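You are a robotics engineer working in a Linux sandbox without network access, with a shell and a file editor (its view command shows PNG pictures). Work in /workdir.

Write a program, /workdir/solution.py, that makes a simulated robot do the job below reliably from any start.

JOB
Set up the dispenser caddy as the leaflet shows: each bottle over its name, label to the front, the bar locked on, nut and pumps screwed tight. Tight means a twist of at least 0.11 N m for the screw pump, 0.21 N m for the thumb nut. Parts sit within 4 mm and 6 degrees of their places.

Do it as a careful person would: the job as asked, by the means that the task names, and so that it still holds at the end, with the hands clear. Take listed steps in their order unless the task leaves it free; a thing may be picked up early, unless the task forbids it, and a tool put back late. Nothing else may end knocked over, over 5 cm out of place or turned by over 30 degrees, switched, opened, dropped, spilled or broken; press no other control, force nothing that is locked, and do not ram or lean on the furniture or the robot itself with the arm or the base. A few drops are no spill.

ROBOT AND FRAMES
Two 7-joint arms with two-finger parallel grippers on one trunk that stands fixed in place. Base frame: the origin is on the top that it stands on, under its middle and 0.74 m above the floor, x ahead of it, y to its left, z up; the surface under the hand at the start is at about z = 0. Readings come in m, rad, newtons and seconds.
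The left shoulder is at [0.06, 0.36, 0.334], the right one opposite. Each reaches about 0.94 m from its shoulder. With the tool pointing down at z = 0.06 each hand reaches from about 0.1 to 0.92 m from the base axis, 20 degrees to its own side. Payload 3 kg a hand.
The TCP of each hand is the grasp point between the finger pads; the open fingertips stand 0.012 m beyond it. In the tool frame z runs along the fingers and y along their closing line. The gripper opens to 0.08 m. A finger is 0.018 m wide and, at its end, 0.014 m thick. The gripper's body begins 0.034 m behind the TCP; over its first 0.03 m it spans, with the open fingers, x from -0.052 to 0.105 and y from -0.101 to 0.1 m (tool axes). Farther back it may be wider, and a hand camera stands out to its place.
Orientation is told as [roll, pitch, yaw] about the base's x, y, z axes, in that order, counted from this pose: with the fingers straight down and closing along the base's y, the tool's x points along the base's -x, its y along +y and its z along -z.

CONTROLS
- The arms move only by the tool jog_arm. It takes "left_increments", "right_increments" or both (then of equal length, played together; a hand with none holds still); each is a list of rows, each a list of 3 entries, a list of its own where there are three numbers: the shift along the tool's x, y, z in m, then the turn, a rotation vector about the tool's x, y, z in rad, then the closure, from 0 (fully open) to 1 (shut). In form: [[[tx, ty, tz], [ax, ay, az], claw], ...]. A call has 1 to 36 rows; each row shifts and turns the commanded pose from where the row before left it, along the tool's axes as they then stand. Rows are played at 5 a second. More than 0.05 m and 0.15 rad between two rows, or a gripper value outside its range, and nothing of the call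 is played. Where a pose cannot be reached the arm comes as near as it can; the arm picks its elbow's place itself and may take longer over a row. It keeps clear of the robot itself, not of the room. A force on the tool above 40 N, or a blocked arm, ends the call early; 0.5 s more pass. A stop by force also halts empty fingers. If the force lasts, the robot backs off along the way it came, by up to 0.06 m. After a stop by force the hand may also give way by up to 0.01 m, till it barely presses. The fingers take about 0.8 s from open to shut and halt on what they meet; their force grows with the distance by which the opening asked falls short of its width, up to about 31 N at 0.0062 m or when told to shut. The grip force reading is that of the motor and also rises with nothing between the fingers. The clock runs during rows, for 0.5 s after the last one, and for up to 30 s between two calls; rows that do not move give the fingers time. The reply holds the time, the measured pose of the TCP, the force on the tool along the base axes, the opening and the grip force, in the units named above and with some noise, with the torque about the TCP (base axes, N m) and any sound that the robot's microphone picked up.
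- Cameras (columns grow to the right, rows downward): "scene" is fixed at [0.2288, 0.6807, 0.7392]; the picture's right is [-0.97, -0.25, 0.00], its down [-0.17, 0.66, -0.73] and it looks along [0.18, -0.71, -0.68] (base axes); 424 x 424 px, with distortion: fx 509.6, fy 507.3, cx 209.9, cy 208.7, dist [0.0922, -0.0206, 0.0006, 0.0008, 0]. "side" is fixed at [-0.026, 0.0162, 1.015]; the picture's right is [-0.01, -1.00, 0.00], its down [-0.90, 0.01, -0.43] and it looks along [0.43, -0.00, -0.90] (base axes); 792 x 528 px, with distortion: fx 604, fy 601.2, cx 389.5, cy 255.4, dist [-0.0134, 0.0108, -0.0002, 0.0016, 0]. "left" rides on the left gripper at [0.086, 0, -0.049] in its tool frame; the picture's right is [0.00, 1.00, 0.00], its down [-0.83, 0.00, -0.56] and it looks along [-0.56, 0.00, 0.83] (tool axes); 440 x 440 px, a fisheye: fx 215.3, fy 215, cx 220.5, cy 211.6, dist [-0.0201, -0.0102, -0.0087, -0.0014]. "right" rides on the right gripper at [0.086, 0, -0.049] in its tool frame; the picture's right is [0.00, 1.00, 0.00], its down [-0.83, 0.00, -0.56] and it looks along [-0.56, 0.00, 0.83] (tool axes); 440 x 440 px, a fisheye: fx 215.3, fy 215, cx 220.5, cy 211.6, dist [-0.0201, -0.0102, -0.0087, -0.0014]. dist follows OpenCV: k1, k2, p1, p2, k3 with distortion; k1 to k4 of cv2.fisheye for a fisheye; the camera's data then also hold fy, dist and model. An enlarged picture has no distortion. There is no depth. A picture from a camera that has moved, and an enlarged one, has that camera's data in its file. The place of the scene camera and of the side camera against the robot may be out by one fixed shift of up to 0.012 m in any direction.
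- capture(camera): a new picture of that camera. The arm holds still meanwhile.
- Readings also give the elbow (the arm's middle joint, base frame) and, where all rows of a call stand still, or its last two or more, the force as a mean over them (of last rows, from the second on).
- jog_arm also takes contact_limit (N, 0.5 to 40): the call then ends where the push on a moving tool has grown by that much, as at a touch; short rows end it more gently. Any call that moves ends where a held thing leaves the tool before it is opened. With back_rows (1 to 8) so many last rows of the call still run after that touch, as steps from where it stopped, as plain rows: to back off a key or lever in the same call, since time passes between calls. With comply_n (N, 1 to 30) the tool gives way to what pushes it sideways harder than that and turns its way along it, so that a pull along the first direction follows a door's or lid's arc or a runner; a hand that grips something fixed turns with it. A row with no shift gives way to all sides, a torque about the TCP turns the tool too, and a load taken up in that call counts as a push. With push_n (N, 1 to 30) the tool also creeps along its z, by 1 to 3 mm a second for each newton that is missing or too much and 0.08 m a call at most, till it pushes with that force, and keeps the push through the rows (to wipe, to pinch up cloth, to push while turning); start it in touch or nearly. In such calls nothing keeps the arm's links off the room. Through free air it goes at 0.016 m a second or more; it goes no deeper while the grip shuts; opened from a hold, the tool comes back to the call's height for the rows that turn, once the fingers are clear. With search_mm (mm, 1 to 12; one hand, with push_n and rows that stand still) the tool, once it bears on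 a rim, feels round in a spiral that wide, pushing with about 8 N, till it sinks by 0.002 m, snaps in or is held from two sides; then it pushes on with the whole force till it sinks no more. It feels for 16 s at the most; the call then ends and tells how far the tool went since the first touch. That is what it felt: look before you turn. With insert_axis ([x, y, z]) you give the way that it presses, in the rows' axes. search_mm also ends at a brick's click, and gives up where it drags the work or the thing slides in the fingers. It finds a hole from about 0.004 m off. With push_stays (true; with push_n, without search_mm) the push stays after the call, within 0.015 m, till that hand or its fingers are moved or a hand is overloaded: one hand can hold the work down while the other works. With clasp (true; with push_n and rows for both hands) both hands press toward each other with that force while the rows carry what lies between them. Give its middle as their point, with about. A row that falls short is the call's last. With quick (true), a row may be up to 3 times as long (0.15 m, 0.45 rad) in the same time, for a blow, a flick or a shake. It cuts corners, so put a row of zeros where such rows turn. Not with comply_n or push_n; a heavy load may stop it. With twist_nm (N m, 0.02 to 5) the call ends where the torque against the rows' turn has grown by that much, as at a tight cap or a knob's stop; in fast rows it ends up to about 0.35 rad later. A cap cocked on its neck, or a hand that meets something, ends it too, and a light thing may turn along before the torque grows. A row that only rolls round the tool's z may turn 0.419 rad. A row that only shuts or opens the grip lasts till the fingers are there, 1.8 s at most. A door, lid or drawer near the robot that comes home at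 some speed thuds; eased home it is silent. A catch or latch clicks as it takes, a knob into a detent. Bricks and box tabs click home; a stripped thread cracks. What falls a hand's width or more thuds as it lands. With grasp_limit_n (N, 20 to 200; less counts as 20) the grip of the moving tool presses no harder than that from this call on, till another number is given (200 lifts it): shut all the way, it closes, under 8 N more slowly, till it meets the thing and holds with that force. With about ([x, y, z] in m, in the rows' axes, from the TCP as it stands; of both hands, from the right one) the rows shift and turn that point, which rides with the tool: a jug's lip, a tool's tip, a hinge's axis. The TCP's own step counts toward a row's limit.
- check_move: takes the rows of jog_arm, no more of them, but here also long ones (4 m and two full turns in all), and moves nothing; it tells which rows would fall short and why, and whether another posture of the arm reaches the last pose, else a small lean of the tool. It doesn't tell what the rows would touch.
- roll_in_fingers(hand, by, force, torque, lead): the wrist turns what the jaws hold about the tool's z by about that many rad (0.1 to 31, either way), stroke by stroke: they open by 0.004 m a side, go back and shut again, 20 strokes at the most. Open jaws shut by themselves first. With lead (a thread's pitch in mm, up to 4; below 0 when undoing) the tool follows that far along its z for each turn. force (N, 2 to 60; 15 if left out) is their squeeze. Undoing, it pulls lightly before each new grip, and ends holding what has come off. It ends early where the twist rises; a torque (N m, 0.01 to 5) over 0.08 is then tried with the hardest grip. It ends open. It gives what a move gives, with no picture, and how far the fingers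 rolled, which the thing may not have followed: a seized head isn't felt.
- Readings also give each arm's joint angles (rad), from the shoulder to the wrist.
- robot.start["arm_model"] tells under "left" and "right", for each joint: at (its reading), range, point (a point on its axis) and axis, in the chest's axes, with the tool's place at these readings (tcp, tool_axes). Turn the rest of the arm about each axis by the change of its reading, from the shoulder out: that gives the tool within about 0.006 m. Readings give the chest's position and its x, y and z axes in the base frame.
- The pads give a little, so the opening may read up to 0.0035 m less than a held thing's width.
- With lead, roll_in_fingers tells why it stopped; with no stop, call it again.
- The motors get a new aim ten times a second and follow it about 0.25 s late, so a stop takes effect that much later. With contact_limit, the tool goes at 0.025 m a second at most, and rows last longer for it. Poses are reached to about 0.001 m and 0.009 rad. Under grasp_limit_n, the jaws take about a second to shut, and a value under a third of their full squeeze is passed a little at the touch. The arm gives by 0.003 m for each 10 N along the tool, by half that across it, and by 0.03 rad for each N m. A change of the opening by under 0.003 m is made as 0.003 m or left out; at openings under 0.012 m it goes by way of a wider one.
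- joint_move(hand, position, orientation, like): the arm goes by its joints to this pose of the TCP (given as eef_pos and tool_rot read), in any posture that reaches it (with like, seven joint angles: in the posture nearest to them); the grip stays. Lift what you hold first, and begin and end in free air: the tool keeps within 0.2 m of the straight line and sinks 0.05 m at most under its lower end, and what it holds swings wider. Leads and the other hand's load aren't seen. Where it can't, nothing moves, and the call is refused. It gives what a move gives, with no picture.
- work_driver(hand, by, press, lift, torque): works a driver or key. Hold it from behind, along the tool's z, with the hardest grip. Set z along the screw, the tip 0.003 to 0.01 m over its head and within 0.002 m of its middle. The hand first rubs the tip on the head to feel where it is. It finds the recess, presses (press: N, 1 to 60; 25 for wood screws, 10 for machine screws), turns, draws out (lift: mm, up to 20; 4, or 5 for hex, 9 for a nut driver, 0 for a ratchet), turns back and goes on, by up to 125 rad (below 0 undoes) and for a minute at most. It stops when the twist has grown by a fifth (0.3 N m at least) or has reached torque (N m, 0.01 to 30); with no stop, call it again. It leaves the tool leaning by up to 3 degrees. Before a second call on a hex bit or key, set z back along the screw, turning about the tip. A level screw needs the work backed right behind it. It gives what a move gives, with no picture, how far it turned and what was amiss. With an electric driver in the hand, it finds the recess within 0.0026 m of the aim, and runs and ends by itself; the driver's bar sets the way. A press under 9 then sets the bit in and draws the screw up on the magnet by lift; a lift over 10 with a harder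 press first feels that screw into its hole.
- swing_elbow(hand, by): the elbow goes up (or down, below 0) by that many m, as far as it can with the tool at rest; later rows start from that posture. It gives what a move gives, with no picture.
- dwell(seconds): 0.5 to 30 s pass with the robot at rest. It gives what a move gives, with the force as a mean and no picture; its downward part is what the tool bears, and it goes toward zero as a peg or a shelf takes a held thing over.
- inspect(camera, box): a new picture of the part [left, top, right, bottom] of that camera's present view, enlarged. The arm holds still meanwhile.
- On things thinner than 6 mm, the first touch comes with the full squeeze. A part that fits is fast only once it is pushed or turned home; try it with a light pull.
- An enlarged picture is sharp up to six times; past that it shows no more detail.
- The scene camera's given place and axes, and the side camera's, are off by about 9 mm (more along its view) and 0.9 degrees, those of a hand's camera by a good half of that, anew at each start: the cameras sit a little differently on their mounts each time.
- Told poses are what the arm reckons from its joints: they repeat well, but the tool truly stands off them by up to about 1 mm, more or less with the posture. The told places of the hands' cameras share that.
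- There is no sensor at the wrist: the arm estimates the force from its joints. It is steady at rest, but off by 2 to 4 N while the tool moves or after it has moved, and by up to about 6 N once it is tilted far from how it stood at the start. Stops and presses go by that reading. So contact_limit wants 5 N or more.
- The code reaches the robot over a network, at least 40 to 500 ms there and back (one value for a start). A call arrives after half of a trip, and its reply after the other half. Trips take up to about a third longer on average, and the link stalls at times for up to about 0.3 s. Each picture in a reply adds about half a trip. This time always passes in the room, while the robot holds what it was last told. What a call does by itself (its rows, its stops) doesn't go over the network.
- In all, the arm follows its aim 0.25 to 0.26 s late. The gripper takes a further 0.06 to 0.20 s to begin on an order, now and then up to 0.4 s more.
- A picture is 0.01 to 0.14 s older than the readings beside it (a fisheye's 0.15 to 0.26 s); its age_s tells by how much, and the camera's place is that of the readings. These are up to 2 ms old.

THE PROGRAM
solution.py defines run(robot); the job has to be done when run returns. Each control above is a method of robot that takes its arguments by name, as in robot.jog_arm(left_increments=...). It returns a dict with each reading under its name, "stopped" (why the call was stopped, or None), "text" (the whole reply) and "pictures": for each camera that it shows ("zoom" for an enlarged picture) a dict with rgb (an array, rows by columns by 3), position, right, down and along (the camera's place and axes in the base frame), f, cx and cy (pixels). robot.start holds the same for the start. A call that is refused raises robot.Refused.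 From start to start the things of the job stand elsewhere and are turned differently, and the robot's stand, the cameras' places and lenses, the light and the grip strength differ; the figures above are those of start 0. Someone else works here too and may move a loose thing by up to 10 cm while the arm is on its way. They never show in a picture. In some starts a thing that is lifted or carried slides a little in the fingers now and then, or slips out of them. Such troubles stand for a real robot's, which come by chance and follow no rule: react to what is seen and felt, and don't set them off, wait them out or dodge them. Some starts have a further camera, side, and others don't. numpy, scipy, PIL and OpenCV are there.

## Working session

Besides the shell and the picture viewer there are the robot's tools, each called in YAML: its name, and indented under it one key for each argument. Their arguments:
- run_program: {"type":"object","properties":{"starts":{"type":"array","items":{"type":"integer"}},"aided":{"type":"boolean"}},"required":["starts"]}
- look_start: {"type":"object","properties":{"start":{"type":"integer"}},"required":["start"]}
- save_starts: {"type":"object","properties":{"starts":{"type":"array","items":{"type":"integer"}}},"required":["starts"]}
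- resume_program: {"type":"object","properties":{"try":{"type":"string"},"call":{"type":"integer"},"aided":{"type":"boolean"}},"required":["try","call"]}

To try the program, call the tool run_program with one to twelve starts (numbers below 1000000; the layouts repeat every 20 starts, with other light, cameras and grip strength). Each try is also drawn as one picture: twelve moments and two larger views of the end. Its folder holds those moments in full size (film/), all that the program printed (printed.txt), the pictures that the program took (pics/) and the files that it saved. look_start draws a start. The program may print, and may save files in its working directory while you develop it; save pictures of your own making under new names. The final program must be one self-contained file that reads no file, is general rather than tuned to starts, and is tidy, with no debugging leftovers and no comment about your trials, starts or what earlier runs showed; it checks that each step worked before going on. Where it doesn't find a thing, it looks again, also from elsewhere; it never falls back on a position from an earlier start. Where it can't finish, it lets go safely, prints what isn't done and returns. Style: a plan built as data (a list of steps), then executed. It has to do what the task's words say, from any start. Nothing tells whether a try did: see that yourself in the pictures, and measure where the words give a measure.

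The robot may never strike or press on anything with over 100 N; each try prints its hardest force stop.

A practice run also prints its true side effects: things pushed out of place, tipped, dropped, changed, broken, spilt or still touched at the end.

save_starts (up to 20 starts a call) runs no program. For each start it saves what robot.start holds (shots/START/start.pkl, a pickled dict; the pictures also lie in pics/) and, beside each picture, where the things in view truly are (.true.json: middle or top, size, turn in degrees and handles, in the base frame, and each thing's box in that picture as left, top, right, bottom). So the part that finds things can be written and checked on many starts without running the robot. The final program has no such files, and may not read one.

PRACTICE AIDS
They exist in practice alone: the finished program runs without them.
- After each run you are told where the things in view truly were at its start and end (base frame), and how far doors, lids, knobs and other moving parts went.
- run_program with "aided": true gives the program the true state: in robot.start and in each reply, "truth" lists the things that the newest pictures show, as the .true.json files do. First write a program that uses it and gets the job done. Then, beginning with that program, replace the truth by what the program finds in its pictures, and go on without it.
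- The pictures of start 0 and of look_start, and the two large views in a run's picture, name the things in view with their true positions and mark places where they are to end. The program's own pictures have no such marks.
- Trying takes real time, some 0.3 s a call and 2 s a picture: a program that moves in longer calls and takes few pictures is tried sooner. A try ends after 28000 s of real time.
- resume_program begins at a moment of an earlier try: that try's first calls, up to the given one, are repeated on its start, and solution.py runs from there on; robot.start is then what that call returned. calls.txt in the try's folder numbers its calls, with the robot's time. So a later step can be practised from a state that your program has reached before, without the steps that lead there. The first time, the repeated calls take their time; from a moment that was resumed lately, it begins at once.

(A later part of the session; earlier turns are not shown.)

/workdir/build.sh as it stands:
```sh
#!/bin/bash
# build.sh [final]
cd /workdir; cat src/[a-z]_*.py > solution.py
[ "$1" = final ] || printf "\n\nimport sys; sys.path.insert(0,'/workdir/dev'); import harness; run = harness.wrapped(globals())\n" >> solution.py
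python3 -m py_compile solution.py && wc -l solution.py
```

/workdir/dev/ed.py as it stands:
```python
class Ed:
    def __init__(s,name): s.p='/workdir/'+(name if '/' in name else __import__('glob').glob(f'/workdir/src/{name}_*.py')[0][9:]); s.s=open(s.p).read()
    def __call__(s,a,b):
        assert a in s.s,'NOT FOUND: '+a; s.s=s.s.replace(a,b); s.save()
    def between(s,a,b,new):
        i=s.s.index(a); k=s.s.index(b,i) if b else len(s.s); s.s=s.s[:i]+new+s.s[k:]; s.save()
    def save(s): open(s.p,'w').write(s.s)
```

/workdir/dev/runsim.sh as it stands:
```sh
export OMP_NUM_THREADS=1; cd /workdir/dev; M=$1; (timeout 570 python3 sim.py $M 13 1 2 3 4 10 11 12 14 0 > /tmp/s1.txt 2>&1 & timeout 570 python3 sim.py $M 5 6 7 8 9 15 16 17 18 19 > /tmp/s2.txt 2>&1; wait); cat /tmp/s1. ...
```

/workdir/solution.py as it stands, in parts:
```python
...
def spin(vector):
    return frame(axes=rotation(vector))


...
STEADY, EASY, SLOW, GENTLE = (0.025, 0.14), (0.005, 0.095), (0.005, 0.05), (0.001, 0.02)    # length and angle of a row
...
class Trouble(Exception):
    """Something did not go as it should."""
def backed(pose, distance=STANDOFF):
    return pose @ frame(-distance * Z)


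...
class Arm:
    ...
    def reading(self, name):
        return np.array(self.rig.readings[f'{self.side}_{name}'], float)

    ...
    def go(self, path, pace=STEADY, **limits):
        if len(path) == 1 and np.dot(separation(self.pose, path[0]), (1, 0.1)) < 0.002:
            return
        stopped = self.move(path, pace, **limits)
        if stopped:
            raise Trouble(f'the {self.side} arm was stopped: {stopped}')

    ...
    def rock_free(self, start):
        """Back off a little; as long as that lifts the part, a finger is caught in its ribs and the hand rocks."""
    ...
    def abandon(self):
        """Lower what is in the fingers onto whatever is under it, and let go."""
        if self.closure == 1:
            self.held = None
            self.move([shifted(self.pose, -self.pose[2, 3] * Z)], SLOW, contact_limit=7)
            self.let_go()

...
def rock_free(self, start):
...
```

```bash
cd /workdir && cat > /tmp/e3.py <<'EOF'
from ed import Ed
e = Ed('e')
e.between('''        self.rock_free(start)
''', '    def abandon(self):', '''        self.pry_free(start)
        self.go([backed(start)], SLOW, contact_limit=12)

    def pry_free(self, start):
        """Back off a little; while that lifts a part, a finger is caught in its ribs: press and rock on each finger."""
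        low, hanging = backed(start, -0.009), min(self.reading('contact_force')[2] - 6, -8)
        for angle in (0.2, 0.25, 0.3, 0.3, 0.35, 0.35):
            self.go([backed(start, 0.014)], SLOW)
            if self.reading('contact_force')[2] > hanging:
                return
            one, other = [backed(low, 0.02 * angle) @ spin(side * angle * X) for side in (1, -1)]
            self.go([low, *[one] * 3, low, *[other] * 3, low, start], SLOW)
        raise Trouble(f'a finger of the {self.side} hand is caught')

''')
EOF
cd dev && PYTHONPATH=. python3 /tmp/e3.py; cd ..; diff -r src dev/src_ctx18; awk 'length>120' src/*.py; grep -n "contact_force" dev/sim.py | cut -c1-200; ./build.sh && cd dev && SG=1 ./runsim.sh | cut -c1-120; cd ..; cp dev/final_v5.py solution.py
```

```text
diff -r src/e_arm.py dev/src_ctx18/e_arm.py
345,347c345,348
<         start = self.pose
<         self.pry_free(start)
<         self.go([backed(start)], SLOW, contact_limit=12)
---
>         clear = backed(self.pose)
>         if self.move([clear], SLOW, contact_limit=12):
>             self.pull_free()
>             self.go([clear], SLOW, contact_limit=12)
349,354c350,355
<     def pry_free(self, start):
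<         """Back off a little; while that lifts a part, a finger is caught in its ribs: press and rock on each finger."""
<         low, hanging = backed(start, -0.009), min(self.reading('contact_force')[2] - 6, -8)
<         for angle in (0.2, 0.25, 0.3, 0.3, 0.35, 0.35):
<             self.go([backed(start, 0.014)], SLOW)
<             if self.reading('contact_force')[2] > hanging:
---
>     def pull_free(self):
>         """Get a finger out of the ribs of a part by a light, steady pull."""
>         for lift in (0.014, 0.006, 0.005, 0.005, 0.005):
>             self.go([backed(self.pose, lift)], SLOW)
>             self.rig.call('dwell', seconds=15)
>             if self.reading('contact_force')[2] > -7:
356,357d356
<             one, other = [backed(low, 0.02 * angle) @ spin(side * angle * X) for side in (1, -1)]
<             self.go([low, *[one] * 3, low, *[other] * 3, low, start], SLOW)
2358 solution.py
13 OK 23s calls 472 wall 0.14 sham:l30>cadd30 cond:r30>cadd30 body:r15>cadd15 bar:r15>cadd15 nut:r15>cadd15rrrrrrrrrrrrr
1 OK 51s calls 539 wall 0.10 sham:l45>TABLE45 sham:l15>cadd15 cond:l45>cadd45 body:l0>cadd0 [1.5] bar:l0>cadd0 nut:l0>ca
2 OK 79s calls 566 wall 0.09 sham:l45>cadd45 cond:l45(46s)>TABLE45 cond:l30>TABLE60 cond:l0>cadd0 body:r15>cadd15 bar:r0
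3 OK 37s calls 523 wall 0.12 sham:l30>TABLE30 sham:l15>cadd15 cond:r15>cadd15 body:l15>cadd15 bar:l15>cadd15 nut:l15>cad
4 OK 45s calls 535 wall 0.09 sham:l45>TABLE45 sham:l15>cadd15 cond:r15>cadd15 body:l15>cadd15 bar:r15>cadd15 nut:r15>cad
10 OK 39s calls 565 wall 0.01 sham:l15>cadd15 cond:r30>cadd30 body:l15>cadd15 bar:r0>TABLE0 bar:r0>cadd0 nut:l30>cadd30r
11 OK 35s calls 535 wall 0.10 sham:l30>cadd30 cond:l45>TABLE45 cond:l0>cadd0 body:l30>cadd30 [1.5] bar:r0>cadd0 nut:l15>
12 OK 27s calls 486 wall 0.15 sham:l15>cadd15 [1.7] cond:l30>cadd30 body:l15>cadd15 bar:r0>cadd0 nut:l15>cadd15lllllllll
14 OK 36s calls 502 wall 0.08 sham:l0>cadd0 cond:l30>cadd30 body:l0>cadd0 bar:l0>cadd0 nut:l15>cadd15lllllllllllllll pum
0 OK 46s calls 548 wall 0.11 sham:l0>cadd0 cond:r30>cadd30 body:l0>cadd0 [1.5] bar:l0>cadd0 nut:l15>cadd15llllllllllllll
5 OK 28s calls 480 wall 0.10 sham:l0>cadd0 cond:l30>cadd30 body:l0>cadd0 bar:l15>cadd15 nut:l0>cadd0lllllllllllllll pump
6 OK 45s calls 532 wall 0.06 sham:r30>cadd30 cond:l30>cadd30 body:l0>cadd0 bar:l0>cadd0 nut:l15>cadd15lllllllllllllll pu
7 OK 33s calls 522 wall 0.13 sham:l45>cadd45 cond:r15>cadd15 body:r0>cadd0 bar:l15>cadd15 nut:r45>cadd45rrrrrrrrrrrrrrr 
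8 OK 27s calls 503 wall 0.07 sham:l15>cadd15 cond:l15>cadd15 body:l0>cadd0 bar:l0>cadd0 nut:r30>cadd30rrrrrrrrrrrrrrr pu
9 OK 21s calls 481 wall 0.12 sham:l30>cadd30 cond:r15>cadd15 body:r15>cadd15 bar:r15>cadd15 nut:l15>cadd15llllllllllllll
15 OK 26s calls 494 wall 0.06 sham:l30>cadd30 cond:r15>cadd15 body:r0>cadd0 bar:r0>cadd0 [1.9] nut:r15>cadd15rrrrrrrrrrr
16 OK 47s calls 550 wall 0.12 sham:l45>cadd45 cond:l30>cadd30 body:l0>cadd0 [1.5] bar:l0>TABLE0 bar:l0>cadd0 nut:l15>cad
17 OK 30s calls 508 wall 0.05 sham:l45>TABLE45 sham:l0>cadd0 cond:l45>cadd45 body:l15>cadd15 bar:l15>cadd15 nut:l15>cadd
18 OK 22s calls 484 wall 0.06 sham:l0>cadd0 cond:r15>cadd15 body:l0>cadd0 bar:l0>cadd0 nut:r15>cadd15rrrrrrrrrrrrrrr pum
19 OK 45s calls 491 wall 0.12 sham:l30>cadd30 cond:r15>cadd15 body:l0>cadd0 bar:l0>cadd0 FINE nut:l15>cadd15llllllllllll
```

```bash
cd /workdir && ./build.sh final && cp solution.py dev/final_v6.py && rm -rf dev/src_ctx18b && cp -r src dev/src_ctx18b; grep -n "harness\|workdir" solution.py | head
```

```text
2355 solution.py
```

run_program:
  starts: [248,249,250,251,252,255,256,258,259,260,261,262]

```text
start 248: the program ran to its end; ended at 2411 s after 1324 calls; force stops 0; side effects: none; picture: runs/083_start248/film.png
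truly, at the start (base frame, m): dispenser caddy middle [0.37, -0.026, 0.059], turned 83.0 degrees; shampoo bottle middle [0.364, 0.305, 0.056], turned 79.0 degrees; conditioner bottle middle [0.308, 0.223, 0.056], turned -101.0 degrees; body wash bottle middle [0.389, 0.176, 0.056], turned 96.0 degrees; locking bar middle [0.211, -0.035, 0.015], turned -79.0 degrees; screw pump middle [0.506, -0.262, 0.076], turned -117.0 degrees; screw pump middle [0.484, -0.324, 0.076], turned -109.0 degrees; screw pump middle [0.354, -0.438, 0.011], turned 20.0 degrees; thumb nut middle [0.258, -0.262, 0.011], turned 44.0 degrees; leaflet middle [0.599, 0.126, 0.133], turned -98.0 degrees; pump stand middle [0.493, -0.327, 0.047], turned -109.0 degrees
truly, at the end (base frame, m): dispenser caddy middle [0.37, -0.027, 0.059], turned 83.0 degrees; shampoo bottle middle [0.358, -0.122, 0.064], turned 84.0 degrees; conditioner bottle middle [0.366, -0.052, 0.064], turned 81.0 degrees; body wash bottle middle [0.375, 0.017, 0.064], turned 82.0 degrees; locking bar middle [0.369, -0.023, 0.101], turned 82.0 degrees; screw pump middle [0.367, -0.123, 0.09], turned 84.0 degrees; screw pump middle [0.375, -0.054, 0.09], turned 81.0 degrees; screw pump middle [0.384, 0.015, 0.09], turned 82.0 degrees; thumb nut middle [0.384, 0.084, 0.115], turned -14.0 degrees
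done: find the things on the table
done: stand the shampoo over its name, label to the front
done: stand the conditioner over its name, label to the front
done: stand the body wash over its name, label to the front
done: lay the bar over the necks and the stud
done: screw the nut tight
done: screw a pump tight on the shampoo
done: screw a pump tight on the conditioner
done: screw a pump tight on the body wash
done: check the finished caddy

start 249: the program ran to its end; ended at 2148 s after 1437 calls; force stops 1, the hardest at 48 N; side effects: none; picture: runs/083_start249/film.png
truly, at the start (base frame, m): dispenser caddy middle [0.37, -0.022, 0.059], turned -118.0 degrees; shampoo bottle middle [0.315, 0.293, 0.056], turned -78.0 degrees; conditioner bottle middle [0.181, 0.167, 0.056], turned -40.0 degrees; body wash bottle middle [0.271, 0.195, 0.056], turned -110.0 degrees; locking bar middle [0.171, -0.071, 0.015], turned -61.0 degrees; screw pump middle [0.351, -0.266, 0.076], turned -75.0 degrees; screw pump middle [0.376, -0.326, 0.076], turned -67.0 degrees; screw pump middle [0.402, -0.386, 0.076], turned -59.0 degrees; thumb nut middle [0.161, -0.229, 0.011], turned -112.0 degrees; leaflet middle [0.601, 0.023, 0.133], turned -92.0 degrees; pump stand middle [0.385, -0.323, 0.047], turned -67.0 degrees
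truly, at the end (base frame, m): dispenser caddy middle [0.361, -0.025, 0.059], turned -114.0 degrees; shampoo bottle middle [0.4, 0.063, 0.064], turned -116.0 degrees; conditioner bottle middle [0.371, -0.001, 0.064], turned -114.0 degrees; body wash bottle middle [0.343, -0.065, 0.064], turned -114.0 degrees; locking bar middle [0.359, -0.028, 0.101], turned -114.0 degrees; screw pump middle [0.335, -0.061, 0.09], turned -114.0 degrees; screw pump middle [0.392, 0.067, 0.09], turned -117.0 degrees; screw pump middle [0.363, 0.002, 0.09], turned -114.0 degrees; thumb nut middle [0.315, -0.127, 0.115], turned -41.0 degrees
done: find the things on the table
done: stand the shampoo over its name, label to the front
done: stand the conditioner over its name, label to the front
done: stand the body wash over its name, label to the front
done: lay the bar over the necks and the stud
trouble: the nut is not where it was
done: screw the nut tight
done: screw a pump tight on the shampoo
trouble: the right arm was stopped: stopped (right hand): the force on the tool passed its limit at 48 N (the readings are from after the stop); the commanded pose is now the measured one
done: screw a pump tight on the body wash
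done: screw a pump tight on the conditioner
done: check the finished caddy

start 250: the program ran to its end; ended at 2532 s after 1433 calls; force stops 0; side effects: none; picture: runs/083_start250/film.png
truly, at the start (base frame, m): dispenser caddy middle [0.362, 0.131, 0.059], turned 121.0 degrees; shampoo bottle middle [0.247, 0.591, 0.056], turned 124.0 degrees; conditioner bottle middle [0.246, 0.361, 0.056], turned -87.0 degrees; body wash bottle middle [0.408, 0.308, 0.056], turned -174.0 degrees; locking bar middle [0.166, 0.164, 0.015], turned -77.0 degrees; screw pump middle [0.317, -0.083, 0.076], turned -77.0 degrees; screw pump middle [0.34, -0.144, 0.076], turned -69.0 degrees; screw pump middle [0.388, -0.264, 0.011], turned 66.0 degrees; thumb nut middle [0.213, -0.015, 0.011], turned -70.0 degrees; pump stand middle [0.348, -0.14, 0.047], turned -69.0 degrees; leaflet middle [0.587, 0.228, 0.133], turned -87.0 degrees
truly, at the end (base frame, m): dispenser caddy middle [0.36, 0.13, 0.059], turned 122.0 degrees; shampoo bottle middle [0.411, 0.048, 0.064], turned 124.0 degrees; conditioner bottle middle [0.374, 0.107, 0.064], turned 121.0 degrees; body wash bottle middle [0.336, 0.167, 0.064], turned 121.0 degrees; locking bar middle [0.359, 0.132, 0.101], turned 123.0 degrees; screw pump middle [0.419, 0.054, 0.09], turned 125.0 degrees; screw pump middle [0.381, 0.112, 0.09], turned 122.0 degrees; screw pump middle [0.344, 0.172, 0.09], turned 120.0 degrees; thumb nut middle [0.3, 0.224, 0.115], turned -117.0 degrees
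done: find the things on the table
done: stand the shampoo over its name, label to the front
done: stand the conditioner over its name, label to the front
done: stand the body wash over its name, label to the front
done: lay the bar over the necks and the stud
done: screw the nut tight
done: screw a pump tight on the shampoo
done: screw a pump tight on the conditioner
done: screw a pump tight on the body wash
done: check the finished caddy

start 251: the program ran to its end; ended at 2076 s after 1357 calls; force stops 0; side effects: none; picture: runs/083_start251/film.png
truly, at the start (base frame, m): dispenser caddy middle [0.341, 0.027, 0.059], turned -114.0 degrees; shampoo bottle middle [0.313, 0.393, 0.056], turned -54.0 degrees; conditioner bottle middle [0.123, 0.192, 0.056], turned -107.0 degrees; body wash bottle middle [0.296, 0.247, 0.056], turned -119.0 degrees; locking bar middle [0.212, 0.047, 0.015], turned -94.0 degrees; screw pump middle [0.323, -0.165, 0.076], turned -84.0 degrees; screw pump middle [0.339, -0.228, 0.076], turned -76.0 degrees; screw pump middle [0.38, -0.366, 0.011], turned 53.0 degrees; thumb nut middle [0.169, -0.226, 0.011], turned -57.0 degrees; leaflet middle [0.583, 0.031, 0.133], turned -84.0 degrees; pump stand middle [0.348, -0.226, 0.047], turned -76.0 degrees; bar rest middle [0.212, 0.042, 0.006], turned -94.0 degrees
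truly, at the end (base frame, m): dispenser caddy middle [0.342, 0.027, 0.059], turned -113.0 degrees; shampoo bottle middle [0.38, 0.115, 0.064], turned -113.0 degrees; conditioner bottle middle [0.352, 0.05, 0.064], turned -115.0 degrees; body wash bottle middle [0.324, -0.014, 0.064], turned -113.0 degrees; locking bar middle [0.341, 0.023, 0.101], turned -113.0 degrees; screw pump middle [0.372, 0.118, 0.09], turned -112.0 degrees; screw pump middle [0.344, 0.054, 0.09], turned -113.0 degrees; screw pump middle [0.316, -0.01, 0.09], turned -115.0 degrees; thumb nut middle [0.297, -0.076, 0.115], turned -64.0 degrees
done: find the things on the table
done: stand the shampoo over its name, label to the front
done: stand the conditioner over its name, label to the front
done: stand the body wash over its name, label to the front
done: lay the bar over the necks and the stud
done: screw the nut tight
done: screw a pump tight on the shampoo
done: screw a pump tight on the conditioner
done: screw a pump tight on the body wash
done: check the finished caddy

start 252: the program ran to its end; ended at 2178 s after 1325 calls; force stops 0; side effects: none; picture: runs/083_start252/film.png
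truly, at the start (base frame, m): dispenser caddy middle [0.417, 0.049, 0.059], turned 69.0 degrees; shampoo bottle middle [0.387, 0.375, 0.056], turned -67.0 degrees; conditioner bottle middle [0.272, 0.252, 0.056], turned -115.0 degrees; body wash bottle middle [0.352, 0.302, 0.056], turned -96.0 degrees; locking bar middle [0.253, 0.057, 0.015], turned -104.0 degrees; screw pump middle [0.432, -0.201, 0.076], turned -106.0 degrees; screw pump middle [0.423, -0.265, 0.076], turned -98.0 degrees; screw pump middle [0.414, -0.33, 0.076], turned -90.0 degrees; thumb nut middle [0.179, -0.112, 0.011], turned -113.0 degrees; pump stand middle [0.432, -0.267, 0.047], turned -98.0 degrees; leaflet middle [0.625, -0.007, 0.133], turned -93.0 degrees
truly, at the end (base frame, m): dispenser caddy middle [0.415, 0.05, 0.059], turned 71.0 degrees; shampoo bottle middle [0.384, -0.04, 0.064], turned 71.0 degrees; conditioner bottle middle [0.406, 0.025, 0.064], turned 70.0 degrees; body wash bottle middle [0.429, 0.091, 0.064], turned 72.0 degrees; locking bar middle [0.416, 0.053, 0.101], turned 71.0 degrees; screw pump middle [0.415, 0.022, 0.09], turned 71.0 degrees; screw pump middle [0.392, -0.043, 0.09], turned 72.0 degrees; screw pump middle [0.438, 0.089, 0.09], turned 73.0 degrees; thumb nut middle [0.452, 0.156, 0.115], turned -52.0 degrees
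done: find the things on the table
done: stand the shampoo over its name, label to the front
done: stand the conditioner over its name, label to the front
done: stand the body wash over its name, label to the front
done: lay the bar over the necks and the stud
done: screw the nut tight
done: screw a pump tight on the shampoo
done: screw a pump tight on the conditioner
done: screw a pump tight on the body wash
done: check the finished caddy

start 255: the program ran to its end; ended at 2193 s after 1289 calls; force stops 0; side effects: none; picture: runs/083_start255/film.png
truly, at the start (base frame, m): dispenser caddy middle [0.376, 0.05, 0.059], turned -89.0 degrees; shampoo bottle middle [0.299, 0.354, 0.056], turned -105.0 degrees; conditioner bottle middle [0.291, 0.257, 0.056], turned -93.0 degrees; body wash bottle middle [0.487, 0.192, 0.056], turned 174.0 degrees; locking bar middle [0.21, 0.017, 0.015], turned -85.0 degrees; screw pump middle [0.407, -0.213, 0.076], turned -88.0 degrees; screw pump middle [0.418, -0.278, 0.076], turned -80.0 degrees; screw pump middle [0.43, -0.397, 0.011], turned 43.0 degrees; thumb nut middle [0.298, -0.22, 0.011], turned 152.0 degrees; pump stand middle [0.427, -0.276, 0.047], turned -80.0 degrees; leaflet middle [0.652, 0.092, 0.133], turned -91.0 degrees
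truly, at the end (base frame, m): dispenser caddy middle [0.376, 0.049, 0.059], turned -89.0 degrees; shampoo bottle middle [0.374, 0.145, 0.064], turned -90.0 degrees; conditioner bottle middle [0.375, 0.076, 0.064], turned -89.0 degrees; body wash bottle middle [0.377, 0.005, 0.064], turned -88.0 degrees; locking bar middle [0.376, 0.046, 0.101], turned -89.0 degrees; screw pump middle [0.365, 0.145, 0.09], turned -90.0 degrees; screw pump middle [0.366, 0.075, 0.09], turned -89.0 degrees; screw pump middle [0.368, 0.005, 0.09], turned -88.0 degrees; thumb nut middle [0.379, -0.063, 0.115], turned -6.0 degrees
done: find the things on the table
done: stand the shampoo over its name, label to the front
done: stand the conditioner over its name, label to the front
done: stand the body wash over its name, label to the front
done: lay the bar over the necks and the stud
done: screw the nut tight
done: screw a pump tight on the shampoo
done: screw a pump tight on the conditioner
done: screw a pump tight on the body wash
done: check the finished caddy

start 256: the program ran to its end; ended at 2217 s after 1518 calls; force stops 1, the hardest at 40 N; side effects: none; picture: runs/083_start256/film.png
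truly, at the start (base frame, m): dispenser caddy middle [0.376, 0.046, 0.059], turned 98.0 degrees; shampoo bottle middle [0.266, 0.395, 0.056], turned 161.0 degrees; conditioner bottle middle [0.324, 0.276, 0.056], turned -44.0 degrees; body wash bottle middle [0.446, 0.233, 0.056], turned -85.0 degrees; locking bar middle [0.226, 0.115, 0.015], turned -81.0 degrees; screw pump middle [0.374, -0.221, 0.076], turned -71.0 degrees; screw pump middle [0.404, -0.279, 0.076], turned -63.0 degrees; screw pump middle [0.472, -0.403, 0.011], turned -77.0 degrees; thumb nut middle [0.268, -0.119, 0.011], turned -107.0 degrees; leaflet middle [0.597, 0.093, 0.133], turned -86.0 degrees; pump stand middle [0.412, -0.275, 0.047], turned -63.0 degrees
truly, at the end (base frame, m): dispenser caddy middle [0.373, 0.046, 0.059], turned 99.0 degrees; shampoo bottle middle [0.389, -0.048, 0.064], turned 100.0 degrees; conditioner bottle middle [0.378, 0.021, 0.064], turned 99.0 degrees; body wash bottle middle [0.367, 0.09, 0.064], turned 99.0 degrees; locking bar middle [0.374, 0.05, 0.101], turned 99.0 degrees; screw pump middle [0.387, 0.022, 0.09], turned 99.0 degrees; screw pump middle [0.398, -0.047, 0.09], turned 100.0 degrees; screw pump middle [0.376, 0.091, 0.09], turned 100.0 degrees; thumb nut middle [0.355, 0.157, 0.115], turned -174.0 degrees
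done: find the things on the table
done: stand the shampoo over its name, label to the front
done: stand the conditioner over its name, label to the front
trouble: the body wash bottle has slipped
done: stand the body wash over its name, label to the front
trouble: the bar has slipped
done: lay the bar over the necks and the stud
trouble: the left arm was stopped: stopped in row 20 (left hand): the force on the tool passed its limit at 40 N (the readings are from after the stop); the commanded pose is now the measured one
done: screw the nut tight
done: screw a pump tight on the shampoo
done: screw a pump tight on the conditioner
done: screw a pump tight on the body wash
done: check the finished caddy

start 258: the program ran to its end; ended at 2266 s after 1311 calls; force stops 0; side effects: none; picture: runs/083_start258/film.png
truly, at the start (base frame, m): dispenser caddy middle [0.419, 0.016, 0.059], turned -105.0 degrees; shampoo bottle middle [0.432, 0.36, 0.056], turned -91.0 degrees; conditioner bottle middle [0.255, 0.238, 0.056], turned -69.0 degrees; body wash bottle middle [0.442, 0.254, 0.056], turned 15.0 degrees; locking bar middle [0.234, 0.008, 0.015], turned -82.0 degrees; screw pump middle [0.412, -0.209, 0.076], turned -75.0 degrees; screw pump middle [0.438, -0.269, 0.076], turned -67.0 degrees; screw pump middle [0.464, -0.329, 0.076], turned -59.0 degrees; thumb nut middle [0.298, -0.212, 0.011], turned -126.0 degrees; leaflet middle [0.622, 0.185, 0.133], turned -86.0 degrees; pump stand middle [0.446, -0.266, 0.047], turned -67.0 degrees; bar rest middle [0.235, 0.002, 0.006], turned -82.0 degrees
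truly, at the end (base frame, m): dispenser caddy middle [0.419, 0.016, 0.059], turned -105.0 degrees; shampoo bottle middle [0.444, 0.108, 0.064], turned -106.0 degrees; conditioner bottle middle [0.426, 0.041, 0.064], turned -106.0 degrees; body wash bottle middle [0.407, -0.027, 0.064], turned -106.0 degrees; locking bar middle [0.418, 0.013, 0.101], turned -105.0 degrees; screw pump middle [0.435, 0.111, 0.09], turned -106.0 degrees; screw pump middle [0.417, 0.043, 0.09], turned -105.0 degrees; screw pump middle [0.398, -0.024, 0.09], turned -106.0 degrees; thumb nut middle [0.39, -0.092, 0.115], turned -5.0 degrees
done: find the things on the table
done: stand the shampoo over its name, label to the front
done: stand the conditioner over its name, label to the front
done: stand the body wash over its name, label to the front
done: lay the bar over the necks and the stud
done: screw the nut tight
done: screw a pump tight on the shampoo
done: screw a pump tight on the conditioner
done: screw a pump tight on the body wash
done: check the finished caddy

start 259: the program ran to its end; ended at 2375 s after 1408 calls; force stops 0; side effects: none; picture: runs/083_start259/film.png
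truly, at the start (base frame, m): dispenser caddy middle [0.35, -0.019, 0.059], turned -111.0 degrees; shampoo bottle middle [0.265, 0.422, 0.056], turned 102.0 degrees; conditioner bottle middle [0.158, 0.201, 0.056], turned -71.0 degrees; body wash bottle middle [0.393, 0.194, 0.056], turned -122.0 degrees; locking bar middle [0.165, -0.014, 0.015], turned -61.0 degrees; screw pump middle [0.327, -0.256, 0.076], turned -83.0 degrees; screw pump middle [0.344, -0.319, 0.076], turned -75.0 degrees; screw pump middle [0.371, -0.416, 0.011], turned 63.0 degrees; thumb nut middle [0.211, -0.263, 0.011], turned -102.0 degrees; leaflet middle [0.572, 0.0, 0.133], turned -90.0 degrees; pump stand middle [0.353, -0.316, 0.047], turned -75.0 degrees
truly, at the end (base frame, m): dispenser caddy middle [0.35, -0.019, 0.059], turned -111.0 degrees; shampoo bottle middle [0.385, 0.071, 0.064], turned -113.0 degrees; conditioner bottle middle [0.359, 0.005, 0.064], turned -113.0 degrees; body wash bottle middle [0.334, -0.06, 0.064], turned -112.0 degrees; locking bar middle [0.348, -0.022, 0.101], turned -111.0 degrees; screw pump middle [0.376, 0.074, 0.09], turned -113.0 degrees; screw pump middle [0.351, 0.009, 0.09], turned -114.0 degrees; screw pump middle [0.325, -0.056, 0.09], turned -111.0 degrees; thumb nut middle [0.309, -0.123, 0.115], turned -85.0 degrees
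done: find the things on the table
done: stand the shampoo over its name, label to the front
done: stand the conditioner over its name, label to the front
done: stand the body wash over its name, label to the front
done: lay the bar over the necks and the stud
done: screw the nut tight
done: screw a pump tight on the shampoo
done: screw a pump tight on the conditioner
done: screw a pump tight on the body wash
done: check the finished caddy

start 260: the program ran to its end; ended at 2450 s after 1571 calls; force stops 0; side effects: none; picture: runs/083_start260/film.png
truly, at the start (base frame, m): dispenser caddy middle [0.432, 0.071, 0.059], turned -83.0 degrees; shampoo bottle middle [0.422, 0.335, 0.056], turned 16.0 degrees; conditioner bottle middle [0.237, 0.285, 0.056], turned -98.0 degrees; body wash bottle middle [0.419, 0.258, 0.056], turned -114.0 degrees; locking bar middle [0.302, 0.086, 0.015], turned -88.0 degrees; screw pump middle [0.405, -0.15, 0.021], turned 19.0 degrees; screw pump middle [0.428, -0.246, 0.076], turned -84.0 degrees; screw pump middle [0.457, -0.35, 0.011], turned 69.0 degrees; thumb nut middle [0.253, -0.116, 0.011], turned -94.0 degrees; leaflet middle [0.617, 0.033, 0.133], turned -91.0 degrees; pump stand middle [0.437, -0.245, 0.047], turned -84.0 degrees
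truly, at the end (base frame, m): dispenser caddy middle [0.431, 0.073, 0.059], turned -82.0 degrees; shampoo bottle middle [0.418, 0.168, 0.064], turned -82.0 degrees; conditioner bottle middle [0.428, 0.098, 0.064], turned -82.0 degrees; body wash bottle middle [0.437, 0.029, 0.064], turned -83.0 degrees; locking bar middle [0.433, 0.07, 0.101], turned -82.0 degrees; screw pump middle [0.428, 0.028, 0.09], turned -84.0 degrees; screw pump middle [0.409, 0.167, 0.09], turned -81.0 degrees; screw pump middle [0.419, 0.097, 0.09], turned -82.0 degrees; thumb nut middle [0.447, -0.038, 0.115], turned -42.0 degrees
done: find the things on the table
done: stand the shampoo over its name, label to the front
done: stand the conditioner over its name, label to the front
done: stand the body wash over its name, label to the front
done: lay the bar over the necks and the stud
done: screw the nut tight
done: screw a pump tight on the shampoo
trouble: the pump stand is not where it was
done: screw a pump tight on the body wash
done: screw a pump tight on the conditioner
done: check the finished caddy

start 261: the program ran to its end; ended at 2294 s after 1438 calls; force stops 0; side effects: none; picture: runs/083_start261/film.png
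truly, at the start (base frame, m): dispenser caddy middle [0.357, 0.076, 0.059], turned -84.0 degrees; shampoo bottle middle [0.23, 0.44, 0.056], turned 95.0 degrees; conditioner bottle middle [0.205, 0.284, 0.056], turned -25.0 degrees; body wash bottle middle [0.372, 0.269, 0.056], turned -107.0 degrees; locking bar middle [0.26, 0.023, 0.015], turned -96.0 degrees; screw pump middle [0.434, -0.148, 0.076], turned -122.0 degrees; screw pump middle [0.407, -0.208, 0.076], turned -114.0 degrees; screw pump middle [0.368, -0.369, 0.011], turned -81.0 degrees; thumb nut middle [0.192, -0.057, 0.011], turned -75.0 degrees; leaflet middle [0.612, 0.164, 0.133], turned -82.0 degrees; pump stand middle [0.415, -0.211, 0.047], turned -114.0 degrees
truly, at the end (base frame, m): dispenser caddy middle [0.404, 0.045, 0.059], turned -85.0 degrees; shampoo bottle middle [0.397, 0.141, 0.064], turned -86.0 degrees; conditioner bottle middle [0.402, 0.071, 0.064], turned -87.0 degrees; body wash bottle middle [0.408, 0.001, 0.064], turned -85.0 degrees; locking bar middle [0.405, 0.043, 0.101], turned -85.0 degrees; screw pump middle [0.388, 0.14, 0.09], turned -86.0 degrees; screw pump middle [0.393, 0.07, 0.09], turned -86.0 degrees; screw pump middle [0.399, -0.001, 0.09], turned -82.0 degrees; thumb nut middle [0.414, -0.067, 0.115], turned -154.0 degrees
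done: find the things on the table
done: stand the shampoo over its name, label to the front
done: stand the conditioner over its name, label to the front
done: stand the body wash over its name, label to the front
done: lay the bar over the necks and the stud
done: screw the nut tight
done: screw a pump tight on the shampoo
done: screw a pump tight on the conditioner
done: screw a pump tight on the body wash
done: check the finished caddy

start 262: the program ran to its end; ended at 1452 s after 799 calls; force stops 0; side effects: pd nut on the floor; picture: runs/083_start262/film.png
truly, at the start (base frame, m): dispenser caddy middle [0.432, 0.065, 0.059], turned -101.0 degrees; shampoo bottle middle [0.244, 0.395, 0.056], turned -9.0 degrees; conditioner bottle middle [0.159, 0.254, 0.056], turned 132.0 degrees; body wash bottle middle [0.332, 0.253, 0.056], turned -97.0 degrees; locking bar middle [0.262, 0.017, 0.015], turned -77.0 degrees; screw pump middle [0.367, -0.148, 0.076], turned -94.0 degrees; screw pump middle [0.372, -0.213, 0.076], turned -86.0 degrees; screw pump middle [0.393, -0.402, 0.011], turned -5.0 degrees; thumb nut middle [0.259, -0.174, 0.011], turned -114.0 degrees; leaflet middle [0.643, 0.074, 0.133], turned -89.0 degrees; pump stand middle [0.381, -0.213, 0.047], turned -86.0 degrees
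truly, at the end (base frame, m): dispenser caddy middle [0.432, 0.065, 0.059], turned -101.0 degrees; shampoo bottle middle [0.45, 0.158, 0.064], turned -101.0 degrees; conditioner bottle middle [0.437, 0.09, 0.064], turned -102.0 degrees; body wash bottle middle [0.424, 0.022, 0.064], turned -102.0 degrees; locking bar middle [0.431, 0.062, 0.101], turned -101.0 degrees; screw pump middle [0.367, -0.148, 0.076], turned -94.0 degrees; screw pump middle [0.372, -0.213, 0.076], turned -86.0 degrees; screw pump middle [0.393, -0.402, 0.011], turned -5.0 degrees; thumb nut middle [-1.753, -0.688, -0.725], turned 32.0 degrees
done: find the things on the table
done: stand the shampoo over its name, label to the front
done: stand the conditioner over its name, label to the front
done: stand the body wash over its name, label to the front
trouble: the bar has slipped
done: lay the bar over the necks and the stud
trouble: the nut has slipped
trouble: the nut has slipped
trouble: the nut has slipped
trouble: the nut or the caddy is not where it was
trouble: the nut or the caddy is not where it was
trouble: the nut or the caddy is not where it was
trouble: the nut or the caddy is not where it was
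NOT DONE: screw the nut tight
NOT DONE: screw a pump tight on the shampoo
NOT DONE: screw a pump tight on the conditioner
NOT DONE: screw a pump tight on the body wash
NOT DONE: check the finished caddy
```

```bash
cd /workdir; cmp solution.py dev/final_v6.py && echo v6; awk '$2>640' runs/083_start262/calls.txt | awk '{printf "%s:%.0f:%s ", $1,$2,substr($4,1,4)}' | cut -c1-4200
```

```text
v6
377:643:chec 378:643:chec 379:643:chec 380:645:jog_ 381:646:dwel 382:649:join 383:650:dwel 384:651:capt 385:651:insp 386:655:jog_ 387:657:jog_ 388:658:dwel 389:660:jog_ 390:662:dwel 391:663:jog_ 392:665:dwel 393:666:jog_ 394:669:jog_ 395:671:jog_ 396:672:join 397:674:join 398:677:join 399:678:dwel 400:678:capt 401:681:join 402:682:dwel 403:683:capt 404:686:join 405:687:join 406:689:join 407:690:jog_ 408:692:dwel 409:693:dwel 410:693:capt 411:695:join 412:696:dwel 413:697:capt 414:709:chec 415:712:join 416:714:join 417:716:dwel 418:716:capt 419:716:insp 420:717:chec 421:722:join 422:723:dwel 423:723:capt 424:723:insp 425:728:join 426:730:join 427:731:chec 428:731:chec 429:731:chec 430:733:jog_ 431:734:dwel 432:737:join 433:739:join 434:741:join 435:742:jog_ 436:744:dwel 437:744:capt 438:744:insp 439:749:jog_ 440:750:jog_ 441:751:jog_ 442:752:jog_ 443:754:dwel 444:756:jog_ 445:756:chec 446:757:jog_ 447:758:join 448:761:join 449:762:dwel 450:762:capt 451:762:insp 452:767:jog_ 453:768:dwel 454:768:capt 455:769:insp 456:770:jog_ 457:772:jog_ 458:773:jog_ 459:781:jog_ 460:782:jog_ 461:783:dwel 462:785:jog_ 463:788:jog_ 464:788:chec 465:790:join 466:792:jog_ 467:793:dwel 468:794:dwel 469:795:capt 470:795:insp 471:796:chec 472:800:join 473:801:dwel 474:801:capt 475:801:insp 476:804:chec 477:808:join 478:809:dwel 479:809:capt 480:810:insp 481:810:chec 482:812:join 483:814:join 484:816:dwel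 485:816:capt 486:816:insp 487:828:chec 488:828:chec 489:828:chec 490:830:jog_ 491:831:dwel 492:836:join 493:838:jog_ 494:839:dwel 495:839:capt 496:839:insp 497:844:jog_ 498:846:jog_ 499:847:jog_ 500:848:jog_ 501:849:dwel 502:851:jog_ 503:851:chec 504:853:jog_ 505:854:dwel 506:856:jog_ 507:857:dwel 508:858:jog_ 509:861:jog_ 510:862:jog_ 511:865:join 512:868:join 513:869:jog_ 514:871:dwel 515:872:dwel 516:872:capt 517:875:join 518:876:dwel 519:876:capt 520:879:join 521:881:join 522:883:join 523:884:dwel 524:884:capt 525:887:join 526:888:dwel 527:888:capt 528:904:chec 529:906:join 530:909:join 531:910:dwel 532:910:capt 533:911:insp 534:911:chec 535:917:join 536:918:dwel 537:919:capt 538:919:insp 539:943:chec 540:948:chec 541:953:join 542:955:join 543:955:chec 544:957:chec 545:957:chec 546:957:chec 547:958:chec 548:958:chec 549:958:chec 550:958:chec 551:958:chec 552:989:chec 553:990:chec 554:991:chec 555:991:chec 556:993:jog_ 557:994:dwel 558:996:join 559:998:join 560:1000:join 561:1002:jog_ 562:1003:dwel 563:1003:capt 564:1003:insp 565:1008:jog_ 566:1009:jog_ 567:1010:jog_ 568:1011:dwel 569:1013:jog_ 570:1015:dwel 571:1016:jog_ 572:1018:dwel 573:1019:jog_ 574:1022:jog_ 575:1024:jog_ 576:1025:join 577:1027:join 578:1029:join 579:1030:jog_ 580:1032:dwel 581:1033:dwel 582:1033:capt 583:1035:join 584:1036:dwel 585:1037:capt 586:1039:join 587:1041:join 588:1043:join 589:1044:dwel 590:1044:capt 591:1046:join 592:1048:dwel 593:1048:capt 594:1062:chec 595:1064:join 596:1067:join 597:1068:dwel 598:1068:capt 599:1069:insp 600:1069:chec 601:1072:join 602:1075:join 603:1076:dwel 604:1077:capt 605:1077:insp 606:1098:chec 607:1098:chec 608:1098:chec 609:1100:jog_ 610:1101:dwel 611:1103:join 612:1106:join 613:1107:jog_ 614:1108:dwel 615:1108:capt 616:1109:insp 617:1113:jog_ 618:1114:jog_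 619:1115:jog_ 620:1117:jog_ 621:1118:dwel 622:1120:jog_ 623:1121:chec 624:1122:jog_ 625:1124:join 626:1126:join 627:1128:join 628:1129:join 629:1131:jog_ 630:1132:jog_ 631:1133:jog_ 632:1140:jog_ 633:1141:jog_ 634:1142:dwel 635:1143:jog_ 636:1147:jog_ 637:1147:chec 638:1149:join 639:1151:jog_ 640:1152:dwel 641:1153:dwel 642:1153:capt 643:1154:insp 644:1154:chec 645:1159:join 646:1161:dwel 647:1161:capt 648:1161:insp 649:1171:chec 650:1171:chec 651:1171:chec 652:1173:jog_ 653:1174:dwel 654:1177:join 655:1179:join 656:1180:dwel 657:1180:capt 658:1181:insp 659:1185:jog_ 660:1186:jog_ 661:1187:jog_ 662:1188:jog_ 663:1190:dwel 664:1192:jog_ 665:1192:chec 666:1195:jog_ 667:1196:dwel 668:1198:join 669:1200:join 670:1202:join 671:1203:dwel 672:1203:capt 673:1205:join 674:1206:dwel 675:1206:capt 676:1209:join 677:1211:join 678:1213:join 679:1214:jog_ 680:1216:dwel 681:1217:dwel 682:1217:capt 683:1220:join 684:1221:dwel 685:1221:capt 686:1232:chec 687:1234:join 688:1235:join 689:1236:jog_ 6
```

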